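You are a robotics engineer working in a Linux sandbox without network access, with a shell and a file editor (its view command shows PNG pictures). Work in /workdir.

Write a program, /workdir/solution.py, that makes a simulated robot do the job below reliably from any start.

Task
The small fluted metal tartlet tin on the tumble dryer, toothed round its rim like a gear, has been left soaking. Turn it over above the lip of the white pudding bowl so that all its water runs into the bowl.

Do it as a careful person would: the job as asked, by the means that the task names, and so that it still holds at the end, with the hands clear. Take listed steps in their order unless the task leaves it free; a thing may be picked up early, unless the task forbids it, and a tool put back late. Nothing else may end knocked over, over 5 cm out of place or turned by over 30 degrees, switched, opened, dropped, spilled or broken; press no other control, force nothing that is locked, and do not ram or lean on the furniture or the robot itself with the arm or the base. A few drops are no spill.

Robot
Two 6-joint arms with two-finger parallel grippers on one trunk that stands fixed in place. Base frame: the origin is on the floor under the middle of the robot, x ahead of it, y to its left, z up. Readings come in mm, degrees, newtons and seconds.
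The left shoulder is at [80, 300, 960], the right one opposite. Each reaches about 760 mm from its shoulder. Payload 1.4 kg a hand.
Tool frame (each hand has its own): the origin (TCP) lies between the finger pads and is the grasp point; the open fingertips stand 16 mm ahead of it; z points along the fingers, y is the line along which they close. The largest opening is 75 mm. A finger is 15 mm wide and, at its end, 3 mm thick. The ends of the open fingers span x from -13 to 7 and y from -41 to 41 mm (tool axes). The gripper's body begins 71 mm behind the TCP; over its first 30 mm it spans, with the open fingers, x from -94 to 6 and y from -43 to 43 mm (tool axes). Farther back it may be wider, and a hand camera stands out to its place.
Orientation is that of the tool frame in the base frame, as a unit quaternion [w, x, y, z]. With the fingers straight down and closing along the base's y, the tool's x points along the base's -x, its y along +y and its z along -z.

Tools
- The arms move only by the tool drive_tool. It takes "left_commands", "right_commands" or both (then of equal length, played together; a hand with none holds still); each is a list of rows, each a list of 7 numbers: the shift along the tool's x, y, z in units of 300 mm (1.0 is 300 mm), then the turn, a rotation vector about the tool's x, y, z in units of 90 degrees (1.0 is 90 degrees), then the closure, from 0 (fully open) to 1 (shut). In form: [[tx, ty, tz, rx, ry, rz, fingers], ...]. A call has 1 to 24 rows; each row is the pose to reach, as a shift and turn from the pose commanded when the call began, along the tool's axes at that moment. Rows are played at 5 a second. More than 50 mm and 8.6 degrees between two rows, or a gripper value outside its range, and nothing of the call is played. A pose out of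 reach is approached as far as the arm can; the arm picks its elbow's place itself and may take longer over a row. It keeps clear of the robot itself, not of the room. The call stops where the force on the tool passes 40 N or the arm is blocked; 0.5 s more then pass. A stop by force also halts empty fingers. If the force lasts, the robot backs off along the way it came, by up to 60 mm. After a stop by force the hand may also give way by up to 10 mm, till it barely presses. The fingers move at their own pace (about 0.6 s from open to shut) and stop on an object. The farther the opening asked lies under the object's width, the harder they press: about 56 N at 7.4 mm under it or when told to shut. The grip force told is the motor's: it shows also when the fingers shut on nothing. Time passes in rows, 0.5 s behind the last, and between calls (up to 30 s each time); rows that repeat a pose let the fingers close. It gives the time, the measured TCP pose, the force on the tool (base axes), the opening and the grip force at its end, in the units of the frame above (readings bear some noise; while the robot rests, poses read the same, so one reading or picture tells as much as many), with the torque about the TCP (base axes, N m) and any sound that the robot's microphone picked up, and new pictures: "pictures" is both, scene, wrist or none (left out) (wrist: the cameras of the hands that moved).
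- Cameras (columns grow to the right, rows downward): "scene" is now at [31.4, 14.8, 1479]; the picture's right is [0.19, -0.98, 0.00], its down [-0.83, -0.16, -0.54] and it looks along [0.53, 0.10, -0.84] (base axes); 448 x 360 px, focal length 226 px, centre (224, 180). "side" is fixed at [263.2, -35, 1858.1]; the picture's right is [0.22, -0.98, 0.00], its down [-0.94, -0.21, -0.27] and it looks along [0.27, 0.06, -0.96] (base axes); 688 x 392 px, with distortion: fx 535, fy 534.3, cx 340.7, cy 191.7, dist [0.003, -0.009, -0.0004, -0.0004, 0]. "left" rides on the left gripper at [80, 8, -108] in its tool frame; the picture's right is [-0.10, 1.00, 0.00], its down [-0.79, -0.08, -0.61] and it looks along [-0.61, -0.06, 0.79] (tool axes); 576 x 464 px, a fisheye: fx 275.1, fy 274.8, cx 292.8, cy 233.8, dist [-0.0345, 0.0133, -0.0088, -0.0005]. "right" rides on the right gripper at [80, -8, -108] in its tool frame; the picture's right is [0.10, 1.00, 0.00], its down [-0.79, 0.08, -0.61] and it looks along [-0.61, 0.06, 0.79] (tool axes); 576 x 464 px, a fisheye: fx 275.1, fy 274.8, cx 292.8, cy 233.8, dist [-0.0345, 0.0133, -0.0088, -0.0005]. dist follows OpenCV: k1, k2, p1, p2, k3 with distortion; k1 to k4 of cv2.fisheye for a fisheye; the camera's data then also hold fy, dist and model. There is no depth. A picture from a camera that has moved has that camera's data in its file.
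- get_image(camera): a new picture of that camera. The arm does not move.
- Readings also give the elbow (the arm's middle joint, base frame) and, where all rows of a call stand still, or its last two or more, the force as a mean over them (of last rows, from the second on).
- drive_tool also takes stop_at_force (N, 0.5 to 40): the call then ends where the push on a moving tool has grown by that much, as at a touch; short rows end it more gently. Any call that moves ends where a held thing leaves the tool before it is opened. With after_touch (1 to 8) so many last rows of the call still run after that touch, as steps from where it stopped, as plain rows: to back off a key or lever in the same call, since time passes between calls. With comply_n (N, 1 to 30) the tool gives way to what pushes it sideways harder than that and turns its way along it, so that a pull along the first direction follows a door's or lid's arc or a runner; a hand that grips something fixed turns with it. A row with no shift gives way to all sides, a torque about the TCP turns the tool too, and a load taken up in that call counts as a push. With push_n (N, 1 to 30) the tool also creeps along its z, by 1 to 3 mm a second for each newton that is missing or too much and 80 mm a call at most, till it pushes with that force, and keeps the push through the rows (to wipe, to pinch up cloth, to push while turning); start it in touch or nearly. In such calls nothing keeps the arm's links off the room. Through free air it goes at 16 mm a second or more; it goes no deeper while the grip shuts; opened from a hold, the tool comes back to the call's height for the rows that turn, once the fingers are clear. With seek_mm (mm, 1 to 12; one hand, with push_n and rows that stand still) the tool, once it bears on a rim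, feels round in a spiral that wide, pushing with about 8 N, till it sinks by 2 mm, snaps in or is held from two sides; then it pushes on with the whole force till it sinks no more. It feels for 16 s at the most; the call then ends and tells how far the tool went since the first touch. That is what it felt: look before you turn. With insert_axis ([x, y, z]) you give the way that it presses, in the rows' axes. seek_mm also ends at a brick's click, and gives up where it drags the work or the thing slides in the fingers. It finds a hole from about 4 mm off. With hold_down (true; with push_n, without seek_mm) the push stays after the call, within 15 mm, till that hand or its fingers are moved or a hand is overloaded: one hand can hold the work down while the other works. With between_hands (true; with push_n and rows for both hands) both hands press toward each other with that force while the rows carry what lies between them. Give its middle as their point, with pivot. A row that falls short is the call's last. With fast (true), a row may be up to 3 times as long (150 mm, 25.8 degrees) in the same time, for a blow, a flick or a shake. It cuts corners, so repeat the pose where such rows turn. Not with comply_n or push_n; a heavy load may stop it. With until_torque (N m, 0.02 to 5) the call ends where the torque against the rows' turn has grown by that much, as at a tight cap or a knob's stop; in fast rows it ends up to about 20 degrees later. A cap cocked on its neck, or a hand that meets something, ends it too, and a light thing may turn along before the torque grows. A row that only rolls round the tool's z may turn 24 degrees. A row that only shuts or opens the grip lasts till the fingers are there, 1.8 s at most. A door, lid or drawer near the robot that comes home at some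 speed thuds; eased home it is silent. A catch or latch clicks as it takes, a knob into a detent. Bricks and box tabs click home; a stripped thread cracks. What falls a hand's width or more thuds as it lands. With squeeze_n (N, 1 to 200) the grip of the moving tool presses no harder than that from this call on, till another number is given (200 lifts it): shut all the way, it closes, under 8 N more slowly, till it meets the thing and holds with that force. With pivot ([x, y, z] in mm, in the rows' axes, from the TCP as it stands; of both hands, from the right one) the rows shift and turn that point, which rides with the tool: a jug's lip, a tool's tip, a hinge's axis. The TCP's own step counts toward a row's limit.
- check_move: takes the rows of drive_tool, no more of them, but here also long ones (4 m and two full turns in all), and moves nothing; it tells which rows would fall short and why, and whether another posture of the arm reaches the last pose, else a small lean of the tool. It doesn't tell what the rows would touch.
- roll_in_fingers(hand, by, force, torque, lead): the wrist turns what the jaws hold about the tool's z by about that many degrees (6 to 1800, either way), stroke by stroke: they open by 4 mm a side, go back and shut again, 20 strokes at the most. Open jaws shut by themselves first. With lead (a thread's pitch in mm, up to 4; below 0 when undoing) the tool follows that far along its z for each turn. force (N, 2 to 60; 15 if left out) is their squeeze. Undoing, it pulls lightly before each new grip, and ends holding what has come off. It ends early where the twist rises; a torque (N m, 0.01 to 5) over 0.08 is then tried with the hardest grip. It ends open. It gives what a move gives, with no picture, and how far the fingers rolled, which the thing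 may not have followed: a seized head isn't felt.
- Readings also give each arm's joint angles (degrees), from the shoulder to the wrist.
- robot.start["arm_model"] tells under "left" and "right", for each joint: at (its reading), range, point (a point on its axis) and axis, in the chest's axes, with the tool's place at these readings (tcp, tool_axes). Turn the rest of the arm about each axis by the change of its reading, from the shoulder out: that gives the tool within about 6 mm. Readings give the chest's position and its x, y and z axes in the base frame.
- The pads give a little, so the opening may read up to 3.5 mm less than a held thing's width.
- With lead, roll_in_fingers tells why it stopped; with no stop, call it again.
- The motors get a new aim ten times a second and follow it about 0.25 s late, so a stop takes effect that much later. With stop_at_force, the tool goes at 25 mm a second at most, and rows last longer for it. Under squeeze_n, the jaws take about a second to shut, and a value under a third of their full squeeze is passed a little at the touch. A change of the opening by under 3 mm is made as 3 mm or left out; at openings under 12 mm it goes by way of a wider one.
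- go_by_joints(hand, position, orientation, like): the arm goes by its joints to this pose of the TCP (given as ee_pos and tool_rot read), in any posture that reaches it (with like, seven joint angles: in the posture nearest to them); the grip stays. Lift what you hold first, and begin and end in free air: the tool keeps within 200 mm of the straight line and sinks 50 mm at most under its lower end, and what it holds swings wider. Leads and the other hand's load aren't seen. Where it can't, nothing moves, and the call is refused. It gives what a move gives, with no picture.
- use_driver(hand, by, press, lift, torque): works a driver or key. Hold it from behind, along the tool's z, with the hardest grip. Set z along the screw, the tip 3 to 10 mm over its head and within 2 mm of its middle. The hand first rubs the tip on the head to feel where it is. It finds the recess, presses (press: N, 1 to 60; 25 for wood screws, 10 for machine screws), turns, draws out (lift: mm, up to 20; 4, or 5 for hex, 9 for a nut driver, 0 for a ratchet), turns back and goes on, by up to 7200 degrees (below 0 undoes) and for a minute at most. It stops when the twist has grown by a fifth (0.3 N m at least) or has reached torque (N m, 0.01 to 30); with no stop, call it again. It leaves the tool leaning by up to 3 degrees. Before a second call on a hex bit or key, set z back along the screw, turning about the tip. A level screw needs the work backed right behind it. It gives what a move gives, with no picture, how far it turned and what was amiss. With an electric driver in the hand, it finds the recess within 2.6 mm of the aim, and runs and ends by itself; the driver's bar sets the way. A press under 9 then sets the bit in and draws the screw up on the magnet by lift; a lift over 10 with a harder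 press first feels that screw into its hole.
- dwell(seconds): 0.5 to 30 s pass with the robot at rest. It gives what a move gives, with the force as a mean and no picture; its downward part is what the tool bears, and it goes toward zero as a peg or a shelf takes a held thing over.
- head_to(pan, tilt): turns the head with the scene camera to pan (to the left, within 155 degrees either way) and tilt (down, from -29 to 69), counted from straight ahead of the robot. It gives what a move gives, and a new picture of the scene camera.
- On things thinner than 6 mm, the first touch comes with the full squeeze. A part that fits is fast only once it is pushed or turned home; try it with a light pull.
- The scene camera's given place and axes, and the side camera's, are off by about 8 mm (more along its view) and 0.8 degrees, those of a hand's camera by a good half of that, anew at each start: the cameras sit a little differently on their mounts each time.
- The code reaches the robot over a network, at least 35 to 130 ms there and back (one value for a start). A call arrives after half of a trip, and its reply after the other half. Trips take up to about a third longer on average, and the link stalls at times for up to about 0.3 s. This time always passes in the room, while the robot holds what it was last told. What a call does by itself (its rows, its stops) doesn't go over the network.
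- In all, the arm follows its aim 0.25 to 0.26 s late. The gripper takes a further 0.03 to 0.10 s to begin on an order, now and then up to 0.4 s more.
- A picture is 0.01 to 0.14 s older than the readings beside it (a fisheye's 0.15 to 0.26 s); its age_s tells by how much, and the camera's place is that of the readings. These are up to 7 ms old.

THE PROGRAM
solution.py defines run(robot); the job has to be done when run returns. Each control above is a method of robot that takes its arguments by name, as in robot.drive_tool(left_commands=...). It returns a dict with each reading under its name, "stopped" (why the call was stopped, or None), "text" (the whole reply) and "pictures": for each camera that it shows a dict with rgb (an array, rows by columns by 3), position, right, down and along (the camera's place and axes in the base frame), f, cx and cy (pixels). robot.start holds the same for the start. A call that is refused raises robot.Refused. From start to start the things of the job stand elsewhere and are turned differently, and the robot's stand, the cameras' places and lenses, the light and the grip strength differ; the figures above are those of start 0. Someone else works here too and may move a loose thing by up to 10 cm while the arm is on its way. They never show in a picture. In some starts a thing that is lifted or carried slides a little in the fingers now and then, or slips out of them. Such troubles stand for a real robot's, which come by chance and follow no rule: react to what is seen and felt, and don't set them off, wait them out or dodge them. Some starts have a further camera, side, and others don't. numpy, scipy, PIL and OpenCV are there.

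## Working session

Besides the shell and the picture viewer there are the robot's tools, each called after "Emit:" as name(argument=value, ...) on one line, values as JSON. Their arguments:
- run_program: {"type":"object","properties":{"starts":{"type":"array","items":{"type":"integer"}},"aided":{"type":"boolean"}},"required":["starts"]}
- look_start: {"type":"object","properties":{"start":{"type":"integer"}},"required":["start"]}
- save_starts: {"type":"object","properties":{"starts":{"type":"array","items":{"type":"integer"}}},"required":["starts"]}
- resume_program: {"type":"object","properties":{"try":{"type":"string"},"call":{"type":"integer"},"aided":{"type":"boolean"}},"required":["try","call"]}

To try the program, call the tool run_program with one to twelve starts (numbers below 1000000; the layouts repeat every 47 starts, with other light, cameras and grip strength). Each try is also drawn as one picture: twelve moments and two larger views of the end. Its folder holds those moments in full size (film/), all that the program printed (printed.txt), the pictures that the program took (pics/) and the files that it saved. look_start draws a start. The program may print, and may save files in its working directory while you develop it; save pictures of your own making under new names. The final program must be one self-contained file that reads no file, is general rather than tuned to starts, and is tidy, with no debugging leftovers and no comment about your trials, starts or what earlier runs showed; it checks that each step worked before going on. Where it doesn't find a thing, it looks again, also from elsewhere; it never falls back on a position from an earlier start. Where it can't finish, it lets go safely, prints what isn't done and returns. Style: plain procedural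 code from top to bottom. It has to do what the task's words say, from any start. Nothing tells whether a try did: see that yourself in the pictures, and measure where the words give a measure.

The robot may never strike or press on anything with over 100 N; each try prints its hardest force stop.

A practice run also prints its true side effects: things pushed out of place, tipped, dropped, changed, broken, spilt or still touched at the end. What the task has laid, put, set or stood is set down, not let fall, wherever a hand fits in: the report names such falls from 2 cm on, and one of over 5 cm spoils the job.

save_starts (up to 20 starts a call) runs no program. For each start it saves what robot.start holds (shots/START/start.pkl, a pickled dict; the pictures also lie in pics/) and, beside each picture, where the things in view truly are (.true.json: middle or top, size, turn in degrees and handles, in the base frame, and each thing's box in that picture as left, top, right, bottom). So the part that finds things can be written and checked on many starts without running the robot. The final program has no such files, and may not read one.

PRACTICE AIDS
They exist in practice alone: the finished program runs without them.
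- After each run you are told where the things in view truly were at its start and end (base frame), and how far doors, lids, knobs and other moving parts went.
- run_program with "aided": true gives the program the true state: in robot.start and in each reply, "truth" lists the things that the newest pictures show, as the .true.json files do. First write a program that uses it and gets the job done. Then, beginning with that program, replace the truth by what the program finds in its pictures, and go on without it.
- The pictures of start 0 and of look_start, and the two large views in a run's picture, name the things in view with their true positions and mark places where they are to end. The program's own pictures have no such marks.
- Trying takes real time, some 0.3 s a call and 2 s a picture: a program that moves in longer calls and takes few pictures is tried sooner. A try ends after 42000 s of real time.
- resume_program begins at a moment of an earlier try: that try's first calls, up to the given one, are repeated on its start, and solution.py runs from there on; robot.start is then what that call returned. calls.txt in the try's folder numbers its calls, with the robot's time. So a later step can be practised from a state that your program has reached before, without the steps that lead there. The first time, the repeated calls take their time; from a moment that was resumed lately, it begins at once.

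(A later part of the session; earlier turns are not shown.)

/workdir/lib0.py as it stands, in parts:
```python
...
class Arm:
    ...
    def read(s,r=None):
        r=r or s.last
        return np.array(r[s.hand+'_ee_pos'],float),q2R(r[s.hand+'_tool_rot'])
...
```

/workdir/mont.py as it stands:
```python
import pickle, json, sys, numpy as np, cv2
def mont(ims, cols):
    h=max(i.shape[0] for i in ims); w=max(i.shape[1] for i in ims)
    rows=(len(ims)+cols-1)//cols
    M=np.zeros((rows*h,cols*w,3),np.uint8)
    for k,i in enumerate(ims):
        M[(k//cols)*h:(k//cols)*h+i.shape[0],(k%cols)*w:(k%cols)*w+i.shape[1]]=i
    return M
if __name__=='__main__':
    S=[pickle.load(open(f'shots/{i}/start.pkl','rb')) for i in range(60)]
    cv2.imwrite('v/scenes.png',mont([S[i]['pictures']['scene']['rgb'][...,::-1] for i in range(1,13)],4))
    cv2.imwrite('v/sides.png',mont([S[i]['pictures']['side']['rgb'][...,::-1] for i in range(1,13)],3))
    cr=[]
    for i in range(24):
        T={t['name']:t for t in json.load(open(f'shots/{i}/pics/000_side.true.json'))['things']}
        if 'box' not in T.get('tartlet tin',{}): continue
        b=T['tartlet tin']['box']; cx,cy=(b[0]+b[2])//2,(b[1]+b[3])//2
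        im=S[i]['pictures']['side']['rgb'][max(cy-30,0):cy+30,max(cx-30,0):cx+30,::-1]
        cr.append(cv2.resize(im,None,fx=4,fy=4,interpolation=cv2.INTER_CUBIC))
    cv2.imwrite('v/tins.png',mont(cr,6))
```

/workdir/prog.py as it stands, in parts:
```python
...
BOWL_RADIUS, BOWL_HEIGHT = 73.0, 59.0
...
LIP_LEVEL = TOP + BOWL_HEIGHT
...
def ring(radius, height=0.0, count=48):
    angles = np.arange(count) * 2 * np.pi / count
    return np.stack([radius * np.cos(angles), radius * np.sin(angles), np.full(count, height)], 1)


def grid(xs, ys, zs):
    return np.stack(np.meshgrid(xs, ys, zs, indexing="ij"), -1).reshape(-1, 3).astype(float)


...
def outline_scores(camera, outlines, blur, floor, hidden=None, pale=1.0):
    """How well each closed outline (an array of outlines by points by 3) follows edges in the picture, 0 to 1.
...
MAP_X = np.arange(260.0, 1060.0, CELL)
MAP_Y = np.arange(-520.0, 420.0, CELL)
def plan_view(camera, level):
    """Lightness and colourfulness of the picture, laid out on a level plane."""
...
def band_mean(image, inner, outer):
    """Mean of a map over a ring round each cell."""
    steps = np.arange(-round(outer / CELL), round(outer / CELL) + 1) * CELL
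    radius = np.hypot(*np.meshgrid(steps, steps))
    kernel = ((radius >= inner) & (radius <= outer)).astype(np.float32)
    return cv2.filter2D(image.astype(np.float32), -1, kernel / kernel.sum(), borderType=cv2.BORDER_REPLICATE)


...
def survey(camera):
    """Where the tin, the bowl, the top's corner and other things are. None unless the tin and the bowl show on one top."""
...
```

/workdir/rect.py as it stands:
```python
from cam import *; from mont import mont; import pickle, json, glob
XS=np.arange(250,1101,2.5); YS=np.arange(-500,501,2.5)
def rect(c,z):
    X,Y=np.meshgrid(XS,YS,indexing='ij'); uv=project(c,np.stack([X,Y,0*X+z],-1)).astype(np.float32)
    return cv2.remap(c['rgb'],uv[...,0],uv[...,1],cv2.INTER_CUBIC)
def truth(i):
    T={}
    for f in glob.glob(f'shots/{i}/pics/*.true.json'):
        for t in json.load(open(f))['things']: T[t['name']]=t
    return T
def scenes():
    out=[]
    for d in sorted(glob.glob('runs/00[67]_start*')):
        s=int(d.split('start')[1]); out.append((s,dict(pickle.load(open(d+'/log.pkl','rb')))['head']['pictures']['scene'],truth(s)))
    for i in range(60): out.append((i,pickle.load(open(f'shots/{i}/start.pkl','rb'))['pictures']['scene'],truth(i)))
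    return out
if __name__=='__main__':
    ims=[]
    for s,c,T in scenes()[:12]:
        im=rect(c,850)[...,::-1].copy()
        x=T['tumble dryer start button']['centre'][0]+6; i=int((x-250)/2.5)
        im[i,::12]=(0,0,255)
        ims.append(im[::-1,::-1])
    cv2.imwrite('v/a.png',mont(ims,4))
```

View /workdir/v/m.png

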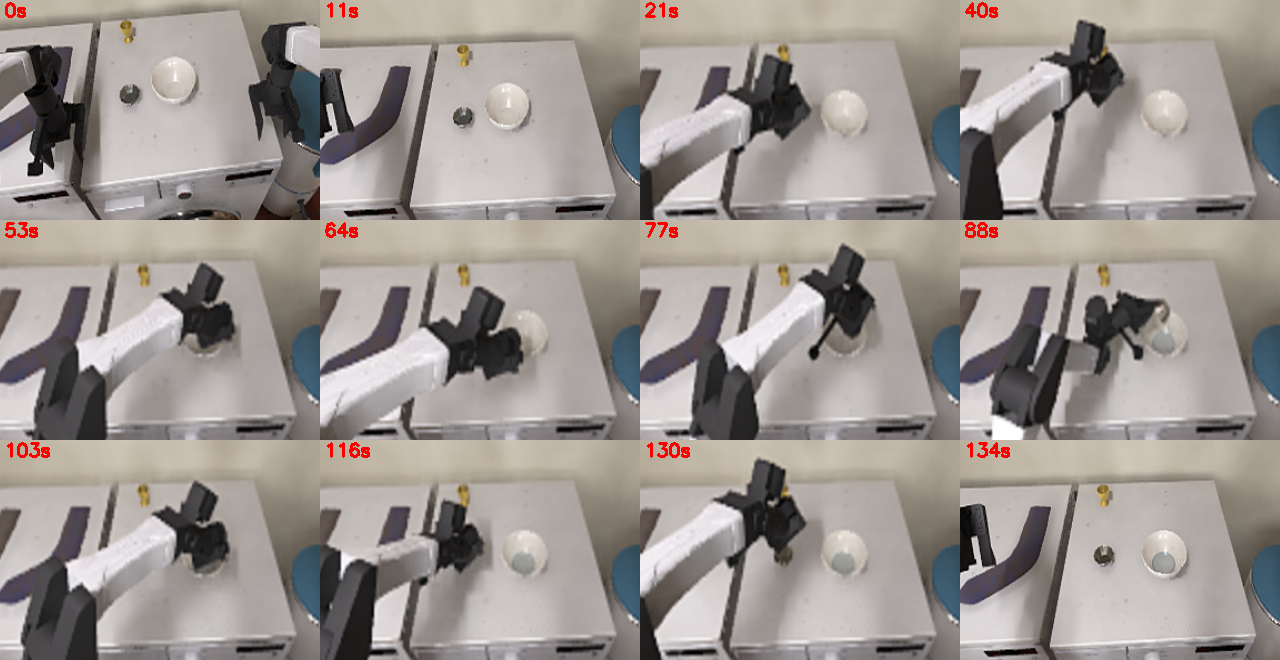

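```bash
cd /workdir; cat > t43.py <<'EOF'
for f in ('p1_geom','p2_see','p2b_scene'): exec(open(f+'.py').read())
import glob,json,sys
from PIL import Image
np.set_printoptions(precision=2,suppress=True,linewidth=200)
def load(f):
    c=json.load(open(f[:-4]+'.json')); c={k:(np.array(v) if isinstance(v,list) else v) for k,v in c.items()}; c['rgb']=np.array(Image.open(f).convert('RGB')); return c
if __name__=='__main__':
  for d in sorted(glob.glob('runs/03[4-6]*')):
    F=sorted(glob.glob(d+'/pics/*_scene.png'))[1:]; c0=load(F[0]); w=survey(c0)
    for f in F[1:4]:
        c=load(f); light,_=plan_view(c,LIP_LEVEL); l0,_=plan_view(c0,LIP_LEVEL)
        dark=light<l0-0.6
        if dark[w['area']].mean()<0.01: continue
        places=w['bowl']+grid(range(-120,121,4),range(-120,121,4),[0])
        s=outline_scores(c,places[:,None]+ring(BOWL_RADIUS),0.6,0.008); r=np.linalg.norm(places-w['bowl'],axis=1)
        i,j=np.searchsorted(MAP_X,w['bowl'][0]),np.searchsorted(MAP_Y,w['bowl'][1])
        print(d[-3:],f[-13:-10],'was %.2f old %.2f other %.2f hid %.2f'%(w['clearness'],s[r<9].max(),s[r>22].max(),band_mean(dark,0,85)[i,j]),end=' | '); break
EOF
python t43.py
```

```text
193 042 was 0.84 old 0.85 other 0.66 hid 0.00 | 197 067 was 0.90 old 0.88 other 0.70 hid 0.00 | 203 056 was 0.88 old 0.84 other 0.67 hid 0.00 | 213 036 was 0.88 old 0.87 other 0.66 hid 0.00 | 222 091 was 0.87 old 0.71 other 0.65 hid 0.12 | 223 090 was 0.86 old 0.67 other 0.75 hid 0.69 | 228 044 was 0.89 old 0.88 other 0.64 hid -0.00 | 230 079 was 0.92 old 0.91 other 0.61 hid 0.00 | 188 012 was 0.89 old 0.84 other 0.70 hid 0.02 | 189 011 was 0.87 old 0.86 other 0.59 hid -0.00 | 190 013 was 0.84 old 0.87 other 0.69 hid 0.00 | 191 018 was 0.90 old 0.54 other 0.71 hid 0.39 | 192 011 was 0.85 old 0.48 other 0.75 hid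 0.69 | 194 011 was 0.89 old 0.84 other 0.64 hid 0.07 | 195 011 was 0.88 old 0.88 other 0.65 hid 0.00 | 196 012 was 0.86 old 0.64 other 0.57 hid 0.21 | 198 013 was 0.86 old 0.52 other 0.68 hid 0.64 | 199 011 was 0.85 old 0.72 other 0.69 hid 0.73 | 200 011 was 0.95 old 0.80 other 0.73 hid 0.15 | 201 011 was 0.83 old 0.69 other 0.65 hid 0.33 | 109 011 was 0.89 old 0.87 other 0.66 hid 0.00 | 204 011 was 0.84 old 0.84 other 0.66 hid -0.00 | 205 011 was 0.86 old 0.32 other 0.90 hid 0.02 | 206 011 was 0.87 old 0.37 other 0.66 hid 1.00 | 207 012 was 0.88 old 0.73 other 0.62 hid 0.33 | 210 011 was 0.86 old 0.47 other 0.66 hid 0.95 | 211 011 was 0.86 old 0.82 other 0.55 hid -0.00 | 212 011 was 0.87 old 0.87 other 0.65 hid -0.00 | 
```

```bash
cd /workdir && sed -n 27,58p runs/036_start205/calls.txt | awk '{printf "%s:%s%s ", $1,$2,substr($4,1,1)}'; echo; python - <<'EOF'
import glob,cv2,numpy as np
from mont import mont
ims=[]
for n in (37,39,40,44,47,48,52,56):
    im=cv2.imread('/workdir/runs/036_start205/pics/%03d_left.png'%n)[::-1,::-1]
    c=cv2.resize(im,(320,258),interpolation=cv2.INTER_AREA); cv2.putText(c,str(n),(4,16),0,0.6,(0,0,255),2); ims.append(c)
cv2.imwrite('/workdir/v/m.png',mont(ims,4))
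EOF
```

```text
27:40.0d 28:40.2g 29:43.6d 30:44.7d 31:44.8g 32:45.5g 33:47.3g 34:48.2g 35:48.9g 36:52.7d 37:52.8g 38:54.6d 39:55.5d 40:55.6g 41:56.3g 42:58.5d 43:59.4d 44:59.5g 45:62.9d 46:63.8d 47:63.9g 48:64.6g 49:65.8g 50:66.7g 51:67.4g 52:70.6d 53:70.9g 54:72.6d 55:72.7g 56:73.4g 57:75.1d 58:77.0d 
```

View /workdir/v/m.png

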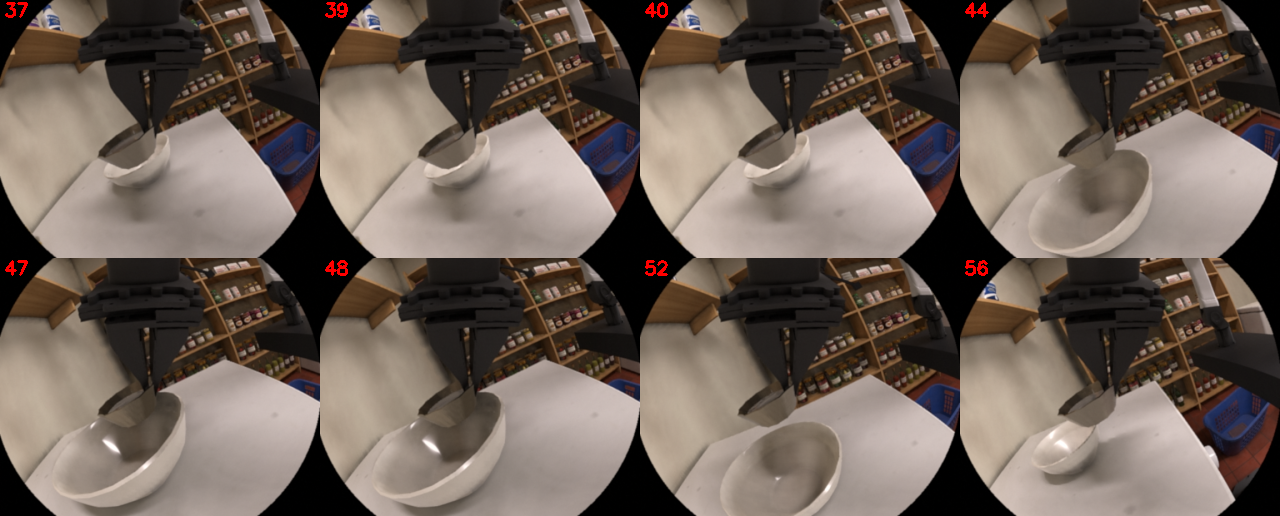

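```bash
cd /workdir && wc -l solution.py && cat solution.py
```

```text
960 solution.py
"""Empty the tartlet tin into the pudding bowl and stand it back on the dryer.

Lengths are in mm and angles in degrees. A pose is a pair (position, rotation matrix).
"""
import cv2
import numpy as np
from scipy.optimize import least_squares
from scipy.spatial import cKDTree
from scipy.spatial.transform import Rotation

SIDE = {"left": 1, "right": -1}
UP = np.array([0.0, 0.0, 1.0])
TOP, TOP_WIDTH = 850.0, 600.0
TIN_RADIUS, TIN_FOOT, TIN_HEIGHT = 32.5, 20.5, 24.3
BOWL_RADIUS, BOWL_HEIGHT = 73.0, 59.0
CLUTTER_HEIGHT = 60.0
RIM_LEVEL = TOP + TIN_HEIGHT
LIP_LEVEL = TOP + BOWL_HEIGHT


# ---------------------------------------------------------------- geometry

def turn(vector):
    """Rotation matrix of a rotation vector given in degrees."""
    return Rotation.from_rotvec(np.radians(vector)).as_matrix()


def turn_between(start, end):
    """Rotation vector (degrees, base axes) that leads from one orientation to another."""
    return np.degrees(Rotation.from_matrix(end @ start.T).as_rotvec())


def heading(yaw):
    return np.array([np.cos(np.radians(yaw)), np.sin(np.radians(yaw)), 0.0])


def hand_axes(yaw, pitch, roll=0.0):
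    """Tool axes with the fingers `pitch` below the level; at no roll the camera hangs underneath."""
    return turn([0, 0, yaw]) @ turn([0, pitch + 90, 0]) @ turn([0, 0, roll])


def facing(axes):
    """Yaw and pitch of the fingers."""
    return np.degrees(np.arctan2(axes[1, 2], axes[0, 2])), np.degrees(np.arcsin(-axes[2, 2]))


def ring(radius, height=0.0, count=48):
    angles = np.arange(count) * 2 * np.pi / count
    return np.stack([radius * np.cos(angles), radius * np.sin(angles), np.full(count, height)], 1)


def grid(xs, ys, zs):
    return np.stack(np.meshgrid(xs, ys, zs, indexing="ij"), -1).reshape(-1, 3).astype(float)


# ---------------------------------------------------------------- pictures

def project(camera, points):
    """Pixels at which points appear."""
    axes = np.array([camera["right"], camera["down"], camera["along"]], float)
    seen = (np.asarray(points, float) - camera["position"]) @ axes.T
    if camera.get("model") == "fisheye":
        radius = np.hypot(seen[..., 0], seen[..., 1]) + 1e-9
        angle = np.arctan2(radius, seen[..., 2])
        scale = angle * np.polyval([*camera["dist"][::-1], 1], angle ** 2) / radius
    else:
        scale = 1 / np.maximum(seen[..., 2], 1e-3)
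    return np.stack([camera["cx"] + camera["f"] * seen[..., 0] * scale,
                     camera["cy"] + camera.get("fy", camera["f"]) * seen[..., 1] * scale], -1)


def sample(image, pixels):
    """Image values at a two-dimensional array of pixels."""
    pixels = pixels.astype(np.float32)
    return np.concatenate([cv2.remap(image, part[..., 0], part[..., 1], cv2.INTER_LINEAR, borderMode=cv2.BORDER_REPLICATE)
                           for part in np.array_split(pixels, len(pixels) // 30000 + 1)])


def log_colours(camera, blur):
    return cv2.GaussianBlur(np.log(camera["rgb"].astype(np.float32) + 25), (0, 0), blur)


def outline_scores(camera, outlines, blur, floor, hidden=None, pale=1.0):
    """How well each closed outline (an array of outlines by points by 3) follows edges in the picture, 0 to 1.

    Edges that are paler inside the outline than outside count `pale` times.
    """
    light = log_colours(camera, blur).mean(2)
    slope = np.dstack([cv2.Sobel(light, cv2.CV_32F, 1, 0), cv2.Sobel(light, cv2.CV_32F, 0, 1)]) / 8
    pixels = project(camera, outlines)
    tangent = np.roll(pixels, -1, 1) - np.roll(pixels, 1, 1)
    length = np.linalg.norm(tangent, axis=2) + 1e-9
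    found = sample(slope, pixels)
    across = (found[..., 0] * tangent[..., 1] - found[..., 1] * tangent[..., 0]) / length
    match = np.where(across > 0, 1, pale) * across ** 2 / ((found ** 2).sum(2) + floor ** 2)
    inside = ((pixels > 2) & (pixels < np.array(light.shape[::-1]) - 3)).all(2)
    if hidden is not None:
        inside &= sample(hidden, pixels) < 0.5
    return (match * length * inside).sum(1) / np.maximum((length * inside).sum(1), 0.75 * length.sum(1))


# ---------------------------------------------------------------- survey with the head camera

CELL = 4.0
MAP_X = np.arange(260.0, 1060.0, CELL)
MAP_Y = np.arange(-520.0, 420.0, CELL)


def plan_view(camera, level):
    """Lightness and colourfulness of the picture, laid out on a level plane."""
    cells = grid(MAP_X, MAP_Y, [level]).reshape(len(MAP_X), len(MAP_Y), 3)
    colours = sample(log_colours(camera, 0.5), project(camera, cells))
    light = colours.mean(2)
    tint = colours - light[..., None]
    usual = np.median(tint[light >= np.percentile(light, 70)], 0)
    return light, np.linalg.norm(tint - usual, axis=2)


def band_mean(image, inner, outer):
    """Mean of a map over a ring round each cell."""
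    steps = np.arange(-round(outer / CELL), round(outer / CELL) + 1) * CELL
    radius = np.hypot(*np.meshgrid(steps, steps))
    kernel = ((radius >= inner) & (radius <= outer)).astype(np.float32)
    return cv2.filter2D(image.astype(np.float32), -1, kernel / kernel.sum(), borderType=cv2.BORDER_REPLICATE)


def bowl_spots(camera):
    """Places where a ring of the lip's size shows that is white inside, and how clearly: the clearest first."""
    light, colour = plan_view(camera, LIP_LEVEL)
    white = band_mean((light > np.percentile(light, 75) - 0.25) & (colour < 0.15), 0, BOWL_RADIUS - 10) > 0.7
    places = grid(MAP_X, MAP_Y, [LIP_LEVEL])[white.ravel()]
    scores = outline_scores(camera, places[:, None] + ring(BOWL_RADIUS), 0.6, 0.008) if len(places) else np.zeros(1)
    while scores.max() > 0.45:
        yield places[scores.argmax()], scores.max()
        scores[np.linalg.norm(places - places[scores.argmax()], axis=1) < BOWL_RADIUS] = 0


def bowl_shade(camera, bowl):
    """How much darker the darkest part of the bowl's inside is than the rest. A pool of water raises it."""
    inside = np.concatenate([ring(radius) for radius in range(6, 62, 5)]) + bowl
    red = sample(log_colours(camera, 0.5), project(camera, inside)[None])[0, :, 0]
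    return np.percentile(red, 60) - np.percentile(red, 10)


def first_drop(light, start, way, drop):
    """First row from `start` on, going one way, beyond which most of a map gets darker by `drop`."""
    for row in range(start, len(light) - 3 if way > 0 else 2, way):
        if np.median(light[row] - light[row + 3 * way]) > drop:
            return row + 2 * way
    return len(light) - 1 if way > 0 else 0


def spot_clutter(camera, area):
    """Places within an area of the map that are covered by coloured things."""
    coloured = ((plan_view(camera, TOP)[1] > 0.3) & area).astype(np.uint8)
    return grid(MAP_X, MAP_Y, [TOP])[cv2.morphologyEx(coloured, cv2.MORPH_OPEN, np.ones((3, 3), np.uint8)).ravel() > 0]


def survey(camera):
    """Where the tin, the bowl, the top's corner and other things are. None unless the tin and the bowl show on one top."""
    light, _ = plan_view(camera, TOP)
    rim_light, rim_colour = plan_view(camera, RIM_LEVEL - 4)
    for bowl, clearness in bowl_spots(camera):
        row, column = np.searchsorted(MAP_X, bowl[0]), np.searchsorted(MAP_Y, bowl[1])
        front = first_drop(light[:, max(column - 25, 0):column + 75], row, -1, 0.13)
        left = first_drop(light[front:front + 130].T, column, 1, 0.25)
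        right = first_drop(light[front:front + 130].T, column, -1, 0.13)
        if min(row - front, front + 150 - row, left - column, column - right) < 40 / CELL:
            continue
        area = np.zeros(light.shape, bool)
        area[front + 2:front + 150, right + 2:left - 1] = True
        dark = (rim_light < np.median(light[area]) - 0.4) & (rim_colour < 0.25) & area
        likeness = band_mean(dark, 0, TIN_RADIUS - 4) - 1.5 * band_mean(dark, TIN_RADIUS + 3, TIN_RADIUS + 18)
        tin = grid(MAP_X, MAP_Y, [RIM_LEVEL])[likeness.argmax()]
        if likeness.max() > 0.55 and np.linalg.norm(tin - bowl) > BOWL_RADIUS + 15:
            area[front:front + 150, left - 1:left + 12] = True
            return {"tin": tin, "bowl": bowl, "clearness": clearness, "shade": bowl_shade(camera, bowl), "area": area,
                    "clutter": spot_clutter(camera, area), "corner": np.array([MAP_X[front], MAP_Y[left], TOP])}
    return None


# ---------------------------------------------------------------- measuring with a hand camera

TIN_SHAPE = np.concatenate([ring(TIN_RADIUS), ring(TIN_FOOT, -TIN_HEIGHT)])
BOWL_SHAPE = np.concatenate([ring(*size) for size in ((BOWL_RADIUS, 0), (72, -3), (66, -24), (53.5, -41), (37.5, -57))])
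# How things look: their shape, the faintest edge that counts, the worth of an outline that is paler than what lies behind.
TIN_LOOK = (TIN_SHAPE, 0.06, 0.4)
BOWL_LOOK = (BOWL_SHAPE, 0.025, 1.0)
FINGER_EDGE = np.array([[-28, 37.5, -17], [-20, 37.5, -3.8], [-13, 37.5, 5], [-5.5, 37.5, 13], [5.5, 37.5, 13.6],
                        [6.5, 40, 11.4], [6.5, 42.5, -4], [6.5, 44.4, -14], [6.5, 52, -32], [6.5, 58, -47]])


def moved_camera(camera, position, axes):
    """The camera's data in the frame in which its present frame has this pose."""
    moved = dict(camera, position=position + axes @ camera["position"])
    moved.update({name: axes @ camera[name] for name in ("right", "down", "along")})
    return moved


def trace(camera, corners, pale, pull=1.0):
    """Points along a line of corners, evenly spaced in the picture, their outward normals, and `pale` and `pull` for each."""
    pixels = project(camera, corners)
    run = np.r_[0, np.cumsum(np.linalg.norm(np.diff(pixels, axis=0), axis=1))]
    steps = np.linspace(0, run[-1], 2 * int(np.clip(run[-1] / 3, 8, 400)) + 1)[1::2]
    points = np.stack([np.interp(steps, run, corners[:, k]) for k in range(3)], 1)
    tangents = np.gradient(project(camera, points), axis=0)
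    normals = tangents[:, ::-1] * [1, -1] / (np.linalg.norm(tangents, axis=1, keepdims=True) + 1e-9)
    normals *= np.sign(np.sum((project(camera, points) - pixels.mean(0)) * normals))
    return points, normals, np.full(len(points), pale), np.full(len(points), pull)


def vessel_lines(camera, look, centre, axes):
    """The silhouette of the tin or the bowl at a pose, and the near side of its rim, which steers a fit only from above."""
    shape, _, pale = look
    points = shape @ axes.T + centre
    hull = cv2.convexHull(project(camera, points).astype(np.float32), returnPoints=False).ravel()
    x, y, z = axes.T @ (camera["position"] - centre)
    near = shape[:17] @ (axes @ turn([0, 0, np.degrees(np.arctan2(y, x)) - 60])).T + centre
    return [trace(camera, points[np.r_[hull, hull[0]]], pale), trace(camera, near, 1.0, float(z > 0.1 * np.hypot(x, y)))]


def fit_outline(camera, lines_at, centre, axes, freedom, reaches, floor, hidden=None):
    """Shift and turn a body till its lines lie on edges. Gives its pose and how well each point of them does, 0 to 1."""
    light = log_colours(camera, 0.7).mean(2)
    change = np.zeros(6)
    for reach in (*reaches, 3):
        place, pose = centre + change[:3], turn(change[3:]) @ axes
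        points, normals, pale, pull = (np.concatenate(part) for part in zip(*lines_at(place, pose)))
        pixels = project(camera, points)
        shown = ((pixels > 2) & (pixels < np.array(light.shape[::-1]) - 3)).all(1)
        if hidden is not None:
            shown &= sample(hidden, pixels[None])[0] < 0.5
        if shown.mean() < 0.35:
            return centre, axes, np.zeros(len(points))
        body, pixels, normals, pale = (points[shown] - place) @ pose, pixels[shown], normals[shown], pale[shown]
        steps = np.arange(-reach - 1, reach + 1.01, 0.25)
        profiles = sample(light, pixels[:, None] + steps[:, None] * normals[:, None])
        rises, steps = profiles[:, 8:] - profiles[:, :-8], steps[4:-4]
        strengths = np.maximum(rises, -0.8 * pale[:, None] * rises)
        best = (strengths * (1 - 0.3 * (steps / reach) ** 2)).argmax(1)
        strength, rise = strengths[np.arange(len(best)), best], rises[np.arange(len(best)), best]
        weights = np.sqrt(np.clip(strength / (3 * floor), 0, 1)) * (strength > floor)
        edges = pixels + steps[best][:, None] * normals

        def costs(trial):
            placed = body @ (turn(trial[3:]) @ axes).T + centre + trial[:3]
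            miss = ((project(camera, placed) - edges) * normals).sum(1) / max(0.8, reach / 5)
            return np.r_[pull[shown] * weights * np.sign(miss) * np.sqrt(np.log1p(miss ** 2)), trial / freedom]

        matches = (abs(steps[best]) < 1.8) * (weights > 0) * np.where(rise > 0, 1, pale)
        stride = np.array([2, 2, 2, 0.3, 0.3, 0.3]) * reach
        change = least_squares(costs, change, bounds=(change - stride, change + stride),
                               x_scale=np.minimum(freedom, stride), max_nfev=12).x
    return place, pose, matches


def fit_mount(camera):
    """Pose at which the open fingers appear to a hand camera (given in the tool frame), or None."""
    def lines_at(centre, axes):
        return [trace(camera, (FINGER_EDGE * [1, side, 1]) @ axes.T + centre, 0.0) for side in (1, -1)]

    freedom = np.array([8, 8, 8, 0.35, 0.35, 0.35])
    centre, axes, matches = fit_outline(camera, lines_at, np.zeros(3), np.eye(3), freedom, (26, 16, 8, 4, 3), 0.15)
    return (centre, axes) if matches.mean() > 0.85 else None


def cover(camera, shapes):
    """Mask of the picture's parts that these convex bodies hide."""
    mask = np.zeros(camera["rgb"].shape[:2], np.uint8)
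    for shape in shapes:
        cv2.fillConvexPoly(mask, cv2.convexHull(project(camera, shape).round().astype(np.int32)), 1)
    return cv2.dilate(mask, np.ones((9, 9), np.uint8)).astype(np.float32)


def finger_shapes(gap):
    finger = np.r_[[[-60, 37.5, -60], [6.5, 37.5, -60], [6.5, 61, -60]], FINGER_EDGE] - [0, (75 - gap) / 2, 0]
    return [finger * [1, side, 1] for side in (1, -1)]


def unrest(camera, look, centre, axes, hidden):
    """Number of points just outside the silhouette where the picture isn't plain, as is the case round the water's edge."""
    points, normals, _, _ = vessel_lines(camera, look, centre, axes)[0]
    pixels = (project(camera, points) + 6 * normals)[None]
    light = sample(log_colours(camera, 0.7).mean(2), pixels)[0]
    return np.sum((abs(np.roll(light, 1) - np.roll(light, -1)) > 0.1) & (sample(hidden, pixels)[0] < 0.5))


def locate(camera, look, centre, axes, span, hidden):
    """Find the tin or the bowl within `span` of a guess. Gives its pose and the share of its lines that matches."""
    shape, floor, pale = look
    sight = centre - camera["position"]
    along = sight / np.linalg.norm(sight)
    across = np.cross(along, UP) / np.linalg.norm(along[:2])
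    step = max(np.linalg.norm(sight), 1.4 * span) / 110
    fine = np.arange(-span, span + 0.1, step)
    shifts = grid(np.arange(-span, span + 0.1, 93 * step ** 2 / shape[0, 0]), fine, fine)
    shifts = shifts @ np.array([along, across, np.cross(along, across)])
    shifts = shifts[(abs(shifts[:, 2]) < 38) & (np.linalg.norm(shifts, axis=1) <= span)]
< truncated lines 301-617 >
...        break
        glide(arm, *led(arm, position, axes), pace)


def travel(arm, position, axes, pace, tolerance=4):
    glide(arm, position, axes, pace)
    trim(arm, position, axes, tolerance)


def work_fingers(arm, opening):
    arm["closure"] = 1 - opening / 75
    drive(arm, [commanded(arm)] * (4 if opening else 8), squeeze_n=SQUEEZE)


def rise(arm, height, axes, pace):
    """Take the hand up to a height, and in towards the shoulder if it is near the end of its reach."""
    trim(arm, within_reach(arm, np.r_[measured(arm)[0][:2], height], axes, 16), axes, 5, pace)


def park(arm):
    """Lift the empty hand clear, open it and take it to the side, out of the head camera's way."""
    position, axes = measured(arm)
    if position[2] < 985:
        rise(arm, 1000, axes, 20)
    arm["closure"] = 0.0
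    glide(arm, np.array([400.0, 400.0 * SIDE[arm["hand"]], 1060.0]), hand_axes(10 * SIDE[arm["hand"]], 45), 30)


def hand_picture(arm):
    """A new picture of the hand camera, with the camera's pose in the tool frame."""
    return dict(arm["camera"], rgb=arm["robot"].get_image(camera=arm["hand"])["pictures"][arm["hand"]]["rgb"])


def correct_mount(arm):
    """Correct the hand camera's place by where the open fingers appear, if they show clearly."""
    seen = fit_mount(hand_picture(arm))
    if seen:
        arm["camera"] = moved_camera(arm["camera"], -seen[1].T @ seen[0], seen[1].T)


def sight(arm, look, centre, axes, span):
    """Pose of the tin's rim or the bowl's lip near a guess, by the hand camera. None if it isn't there."""
    picture = hand_picture(arm)
    in_front = finger_shapes(finger_gap(arm))
    if look is BOWL_LOOK:
        in_front.append(TIN_SHAPE @ arm["hold"][1].T + arm["hold"][0])
    centre, axes, share = locate(moved_camera(picture, *measured(arm)), look, centre, axes, span, cover(picture, in_front))
    return (centre, axes) if share > 0.56 else None


def align(arm, seen, tin):
    """Correct the arm's readings so that the tin, as its camera saw it, lies at `tin` and stands level."""
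    position, axes = measured(arm)
    upright = turn(np.degrees(np.cross(seen[1][:, 2], UP)))
    arm["leans"].append(turn_between(np.eye(3), arm["lean"] @ axes.T @ upright @ axes))
    arm["lean"] = turn(np.median(arm["leans"], 0))
    arm["offset"] = arm["offset"] + tin - position - measured(arm)[1] @ axes.T @ (seen[0] - position)


# ---------------------------------------------------------------- the steps of the job

def look_round(robot):
    """Survey the top, turning the head to other views if the things don't show clearly. None if they don't show at all."""
    best = None
    for pan, tilt in ((-3, 48), (-15, 55), (10, 42)):
        world = survey(robot.head_to(pan=pan, tilt=tilt)["pictures"]["scene"])
        if world and (best is None or world["clearness"] > best["clearness"]):
            best = world
        if best and best["clearness"] > 0.73:
            break
    return best


def look_for_clutter(robot, world):
    """Add things that have come in the way since the survey."""
    camera = robot.get_image(camera="scene")["pictures"]["scene"]
    world["clutter"] = np.r_[world["clutter"], spot_clutter(camera, world["area"])]


def confirm_tin(arm, world, grip):
    """Look at the tin from above and correct the arm's readings by it. False if the survey has to be made again."""
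    position, axes = grip_pose(world["tin"], (grip[0], 40, grip[2]), *STATIONS[0])
    travel(arm, within_reach(arm, position, axes, 16), axes, 25)
    seen = sight(arm, TIN_LOOK, world["tin"], np.eye(3), 70)
    arm["leans"] = []
    if seen is None:
        arm.update(offset=np.zeros(3), lean=np.eye(3))
        return False
    align(arm, seen, world["tin"])
    return np.hypot(*(seen[0] - world["tin"])[:2]) < 18


def approach(arm, tin, grip):
    """Lower one finger into the tin and the other outside its wall, looking again at each station."""
    work_fingers(arm, PINCH_OPENING)
    travel(arm, *grip_pose(tin, grip, *STATIONS[0]), 20, 6)
    for up, back in STATIONS[1:]:
        trim(arm, *grip_pose(tin, grip, up, back), 4 if up > 60 else 2)
        seen = sight(arm, TIN_LOOK, tin, np.eye(3), 50 if back else 30)
        if seen is None or np.linalg.norm(seen[0] - tin) > 16:
            raise RuntimeError("the tin isn't where it was seen")
        align(arm, seen, tin)
    trim(arm, *grip_pose(tin, grip, *STATIONS[-1]), 2.5)
    trim(arm, *grip_pose(tin, grip), 1.5, 5)
    miss = turn([0, 0, -grip[0]]) @ (measured(arm)[0] - grip_pose(tin, grip)[0])
    if np.any(abs(miss) > [12, 7, 6]):
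        raise RuntimeError("the fingers didn't get round the tin's wall")


def measure_hold(arm):
    """Measure how the tin lies in the fingers. A fit that doesn't have its wall between them is passed over."""
    position, axes = measured(arm)
    centre, pose = position + axes @ arm["hold"][0], axes @ arm["hold"][1]
    seen = sight(arm, TIN_LOOK, centre, pose, 30)
    if seen and abs(np.linalg.norm(seen[0] - position) - WALL_RADIUS) < 9:
        swung = np.linalg.norm(turn_between(pose, seen[1])) > 5
        arm["hold"] = axes.T @ (seen[0] - position), axes.T @ (seen[1] if swung else pose)


def check_hold(arm):
    """Measure the hold, and raise RuntimeError if too little of the wall is left in it. From the next grip, less will do."""
    measure_hold(arm)
    if arm["hold"][0] @ arm["hold"][1][:, 2] < arm["least_depth"]:
        arm["least_depth"] = max(arm["least_depth"] - 2, -8.5)
        raise RuntimeError("the tin has slid to the fingertips")


def let_go(arm):
    """Open the fingers and draw them up out of the tin."""
    arm["hold"] = None
    work_fingers(arm, PINCH_OPENING)
    position, axes = measured(arm)
    glide(arm, *led(arm, position + 70 * up_the_wall(axes) - 10 * heading(facing(axes)[0]), axes), 10)


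def pinch(arm, world, grip):
    """Shut the fingers on the tin's wall, if possible on a flat of it rather than on a corner. Gives the grip."""
    for tries_left in (2, 1, 0):
        approach(arm, world["tin"], grip)
        work_fingers(arm, 0)
        if not gripping(arm):
            raise RuntimeError("the fingers shut beside the tin's wall")
        cost, other_grip = best_grip(world, arm, world["tin"], *grip[1:], shun=grip[0])
        if finger_gap(arm) < 3.5 or not tries_left or cost > 220:
            break
        let_go(arm)
        grip = other_grip
    position, axes = measured(arm)
    arm["hold"] = planned_hold(*grip[1:])[0], axes.T
    return grip


def level_pose(arm, place, yaw):
    """Pose that holds the tin level with its rim's middle at a place."""
    x, y, z = arm["hold"][1][:, 2]
    axes = hand_axes(yaw, np.degrees(np.arcsin(-z)), np.degrees(np.arctan2(y, -x)))
    return place - axes @ arm["hold"][0], axes


def carry(arm, world, place, yaw, watch):
    """Take the tin, level, to a place: up till all things are cleared, across, and down.

    Before each stage `watch` (measure_hold or check_hold) looks how the tin then lies in the fingers.
    """
    for stage in ("up", "across", "down"):
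        watch(arm)
        start, start_axes = measured(arm)
        start_axes = level_pose(arm, start, facing(start_axes)[0])[1]
        position, axes = level_pose(arm, place, yaw)
        spin, points = turn_between(start_axes, axes), held_points(arm["hold"])
        way = [((start + share * (position - start)) * [1, 1, 0], turn(share * spin) @ start_axes)
               for share in np.linspace(0, 1, 25)]
        height = max(position[2], *(30 - headroom(world, points, pose, 30) for pose in way))
        if np.hypot(*(position - start)[:2]) > 70:
            height = max(height, TOP + CLUTTER_HEIGHT + 20 - (points @ axes[2]).min())
        if stage == "down":
            trim(arm, position, axes, 3)
        elif height > start[2] + 10 or tilt_of(arm["hold"], measured(arm)[1]) > 5:
            rise(arm, max(height, start[2]), start_axes, 10)
        if stage == "across":
            travel(arm, within_reach(arm, np.r_[position[:2], height], axes, 8), axes, 12)


def free_place(arm, world, wanted, yaw):
    """The place nearest to the wanted one that is clear of other things, well on the top and easy to reach."""
    look_for_clutter(arm["robot"], world)
    points = held_points(arm["hold"])

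    def cost(place):
        pose = level_pose(arm, place, yaw)
        x, y, _ = place - world["corner"]
        crowding = sum(extra for berth, extra in ((24, 15), (16, 25), (8, 100)) if headroom(world, points, pose, berth) < -6)
        overhang = max(0, 42 - x, y + 42, 42 - TOP_WIDTH - y)
        return np.linalg.norm(place - wanted) + crowding + 6 * overhang + 2 * max(0, 22 - reach_left(arm, *pose)[0])

    return min(wanted + grid(range(-60, 61, 10), range(-60, 61, 10), [0]), key=cost)


def has_landed(heights):
    """Whether a hand that is lowered step by step has stopped sinking. The higher it stops, the longer it has to stand."""
    return any(len(heights) > steps and heights[-1 - steps] - heights[-1] < 3 and heights[-1] < highest
               for steps, highest in ((3, 12), (6, 25)))


def set_down(arm, world, place, yaw):
    """Lower the tin till the top takes it, and let go."""
    place = free_place(arm, world, place, yaw)
    carry(arm, world, place + 40 * UP, yaw, measure_hold)
    measure_hold(arm)
    position, axes = level_pose(arm, place, yaw)
    glide(arm, *led(arm, position + 18 * UP, axes), 6)
    heights = [measured(arm)[0][2] - position[2]]
    while not has_landed(heights):
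        if len(heights) > 20:
            raise RuntimeError("the tin didn't come to rest on the top")
        aim, aim_axes = commanded(arm)
        drive(arm, [(aim - 3 * UP, aim_axes)])
        heights.append(measured(arm)[0][2] - position[2])
    aim, aim_axes = commanded(arm)
    drive(arm, [(aim + 8 * UP, aim_axes)])
    let_go(arm)


def measure_bowl(arm, world, span):
    """Measure the bowl's lip with the hand camera. True if it is within `span` of where it was thought to be."""
    seen = sight(arm, BOWL_LOOK, world["bowl"], np.eye(3), span)
    if seen is None or np.linalg.norm(seen[0] - world["bowl"]) > span:
        return False
    world["bowl"] = seen[0]
    return True


def pour_poses(arm, world, pitch):
    """The poses of the pour, for the tin as it now lies in the fingers."""
    check_hold(arm)
    poses = plan_pour(world, arm)
    if poses is None:
        arm["too_steep"] = pitch
        raise RuntimeError("the bowl is out of reach with this grip")
    return poses


def reach_bowl(arm, world, pitch):
    """Find the bowl from a little way off, go over it and make sure that it is still there. Gives the poses of the pour."""
    for stand_off in (110, 150, 120):
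        yaw = bearing(arm, world["bowl"])
        place = world["bowl"] - stand_off * heading(yaw)
        place[2] = 0
        yaw -= 20 * np.sign(arm["hold"][0][1])
        position, axes = level_pose(arm, place, yaw)
        place[2] = LIP_LEVEL + 45 - position[2] - (held_points(arm["hold"]) @ axes[2]).min()
        carry(arm, world, place, yaw, check_hold)
        if measure_bowl(arm, world, 135):
            position, axes = pour_poses(arm, world, pitch)[0]
            carry(arm, world, position + axes @ arm["hold"][0], facing(axes)[0], check_hold)
            if measure_bowl(arm, world, 25):
                poses = pour_poses(arm, world, pitch)
                trim(arm, *poses[0], 3)
                return poses
    raise RuntimeError("the bowl isn't where it was seen")


def pour(arm, world, poses):
    """Tip the tin slowly over the bowl, turn it over, let it drain and turn it back."""
    for first in range(1, len(poses), 6):
        drive(arm, [led(arm, *pose) for pose in poses[first:first + 6]])
    trim(arm, *poses[-1], 5)
    arm["robot"].dwell(seconds=2)
    world["emptied"] = tilt_of(arm["hold"], measured(arm)[1]) > 80
    back = poses[::-1]
    for first in range(1, len(back), 20):
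        drive(arm, [(position + 10 * UP, axes) for position, axes in back[first:first + 20]])


def handle_tin(arms, arm, world, grip):
    """Pick the tin up and either empty it and stand it back, or stand it where a second grip reaches the bowl."""
    if not confirm_tin(arm, world, grip):
        return
    look_for_clutter(arm["robot"], world)
    plan = plan_move(world, arms)
    if not plan or plan[0] is not arm:
        return
    _, grip, relay = plan
    yaw, pitch, side = pinch(arm, world, grip)
    check_hold(arm)
    position, axes = measured(arm)
    rise(arm, position[2] + 30, axes, 5)
    if relay is None:
        pour(arm, world, reach_bowl(arm, world, pitch))
        set_down(arm, world, world["tin"], yaw)
    else:
        set_down(arm, world, relay, best_grip(world, arm, relay, pitch, side)[1][0])


def withdraw(arm, world=None, yaw=None):
    """Stand the tin back if it is still held, draw the fingers out of it if they are in it, and park the hand."""
    for attempt in range(4):
        try:
            if arm["hold"] is not None:
                set_down(arm, world, world["tin"] - 25 * attempt * heading(yaw), yaw)
            elif arm["closure"] > 0 and measured(arm)[0][2] < RIM_LEVEL + 40:
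                let_go(arm)
            park(arm)
            return
        except RuntimeError as trouble:
            print("Trouble:", trouble)


def report(arms, first, last, emptied):
    """Say how the job stands, by the first and the last survey."""
    if any(arm["dropped"] for arm in arms):
        print("The tin slipped out of the fingers on the way; water may have been spilt.")
    if any(arm["hold"] is not None for arm in arms):
        print("Not done: the tin couldn't be set down" + ("." if emptied else ", and it isn't emptied."))
    elif not emptied:
        print("Not done: the tin isn't emptied;", "no way of doing it worked." if last else "it or the bowl isn't to be seen.")
    elif last is None:
        print("Not sure: the tin was turned over above the bowl, but the two aren't seen standing on the dryer.")
    elif last["shade"] < first["shade"] + 0.04:
        print("Not sure: the tin was turned over above the bowl, but no water is seen in the bowl.")
    else:
        print("Done: the water is in the bowl, and the empty tin stands on the dryer.")


def run(robot):
    arms = [new_arm(robot, hand) for hand in SIDE]
    for arm in arms:
        withdraw(arm)
        correct_mount(arm)
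    first = world = look_round(robot)
    emptied = False
    for _ in range(12):
        plan = world and plan_move(world, arms)
        if not plan:
            break
        arm, grip, _ = plan
        try:
            handle_tin(arms, arm, world, grip)
        except RuntimeError as trouble:
            print("Trouble:", trouble)
        withdraw(arm, world, grip[0])
        emptied = world.get("emptied", False)
        world = look_round(robot)
        if emptied or arm["hold"] is not None:
            break
    report(arms, first, world, emptied)
```

```bash
cd /workdir && cat ends.py && cat build.sh && cat t43.py && ls
```

```text
# enlarged last pictures (side if any, else scene) round the bowl: python ends.py 034
for f in ('p1_geom','p2_see'): exec(open(f+'.py').read())
import pickle,glob,sys,json
from mont import mont
from rect import truth
from PIL import Image
ims=[]
for d in sorted(sum((glob.glob('runs/'+a+'*') for a in sys.argv[1:]),[])):
    n=int(d.split('start')[1]); T=truth(n%47); b=np.array(T['pudding bowl']['centre'])
    fs=sorted(glob.glob(d+'/pics/*_side.png')); fs=fs[-1:] if len(fs) and not fs[-1].endswith('000_side.png') else sorted(glob.glob(d+'/pics/*_scene.png'))[-1:]
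    cam=json.load(open(fs[0][:-4]+'.json')); cam={k:(np.array(v) if isinstance(v,list) else v) for k,v in cam.items()}
    rgb=np.array(Image.open(fs[0]).convert('RGB'))
    p=project(cam,b[None]+[-20,40,0])[0]; s=300/(330*cam['f']/np.linalg.norm(b-cam['position']))
    im=cv2.warpAffine(rgb,np.array([[s,0,160-s*p[0]],[0,s,130-s*p[1]]]),(320,260),flags=cv2.INTER_CUBIC)
    cv2.putText(im,str(n),(4,16),0,0.6,(255,0,0),2); ims.append(im[...,::-1])
cv2.imwrite('v/m.png',mont(ims,4))
#!/bin/bash
# build.sh      -> development build (logs notes.txt, log.pkl);  build.sh final -> clean program
cd /workdir; cat p1_geom.py p2_see.py p2b_scene.py p2c_wrist.py p3_plan.py p4_move.py p5_job.py > prog.py
if [ "$1" = final ]; then grep -v '^ *note(' prog.py > solution.py; else cat prog.py dev.py > solution.py; fi
python -m py_compile solution.py && wc -l solution.py
for f in ('p1_geom','p2_see','p2b_scene'): exec(open(f+'.py').read())
import glob,json,sys
from PIL import Image
np.set_printoptions(precision=2,suppress=True,linewidth=200)
def load(f):
    c=json.load(open(f[:-4]+'.json')); c={k:(np.array(v) if isinstance(v,list) else v) for k,v in c.items()}; c['rgb']=np.array(Image.open(f).convert('RGB')); return c
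if __name__=='__main__':
  for d in sorted(glob.glob('runs/03[4-6]*')):
    F=sorted(glob.glob(d+'/pics/*_scene.png'))[1:]; c0=load(F[0]); w=survey(c0)
    for f in F[1:4]:
        c=load(f); light,_=plan_view(c,LIP_LEVEL); l0,_=plan_view(c0,LIP_LEVEL)
        dark=light<l0-0.6
        if dark[w['area']].mean()<0.01: continue
        places=w['bowl']+grid(range(-120,121,4),range(-120,121,4),[0])
        s=outline_scores(c,places[:,None]+ring(BOWL_RADIUS),0.6,0.008); r=np.linalg.norm(places-w['bowl'],axis=1)
        i,j=np.searchsorted(MAP_X,w['bowl'][0]),np.searchsorted(MAP_Y,w['bowl'][1])
        print(d[-3:],f[-13:-10],'was %.2f old %.2f other %.2f hid %.2f'%(w['clearness'],s[r<9].max(),s[r>22].max(),band_mean(dark,0,85)[i,j]),end=' | '); break
__pycache__
build.sh
cam.py
cands.pkl
data.py
dev.py
e1.py
e2.py
e3.py
e4.py
e5.py
e6.py
e7.py
e8.py
e9.py
ends.py
fit.py
kin.py
lib0.py
mk_tins.py
mont.py
old
old2
old3
ov.py
p1_geom.py
p2_see.py
p2b_scene.py
p2c_wrist.py
p3_plan.py
p4_move.py
p5_job.py
pics
pools.pkl
prog.py
reach.py
rect.py
res0.pkl
res1.pkl
runs
scenes.pkl
shots
sm.py
solution.py
start0
t1.py
t10.py
t11.py
t12.py
t13.py
t14.py
t15.py
t16.py
t17.py
t18.py
t19.py
t2.py
t20.py
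t21.py
t22.py
t23.py
t24.py
t25.py
t26.py
t27.py
t28.py
t29.py
t3.py
t30.py
t31.py
t32.py
t33.py
t34.py
t35.py
t36.py
t37.py
t38.py
t39.py
t4.py
t40.py
t41.py
t42.py
t43.py
t5.py
t6.py
t7.py
t8.py
t9.py
tab.py
tins.pkl
tins_new.pkl
tins_side.pkl
tips.py
tl.py
v
xp.sh
```

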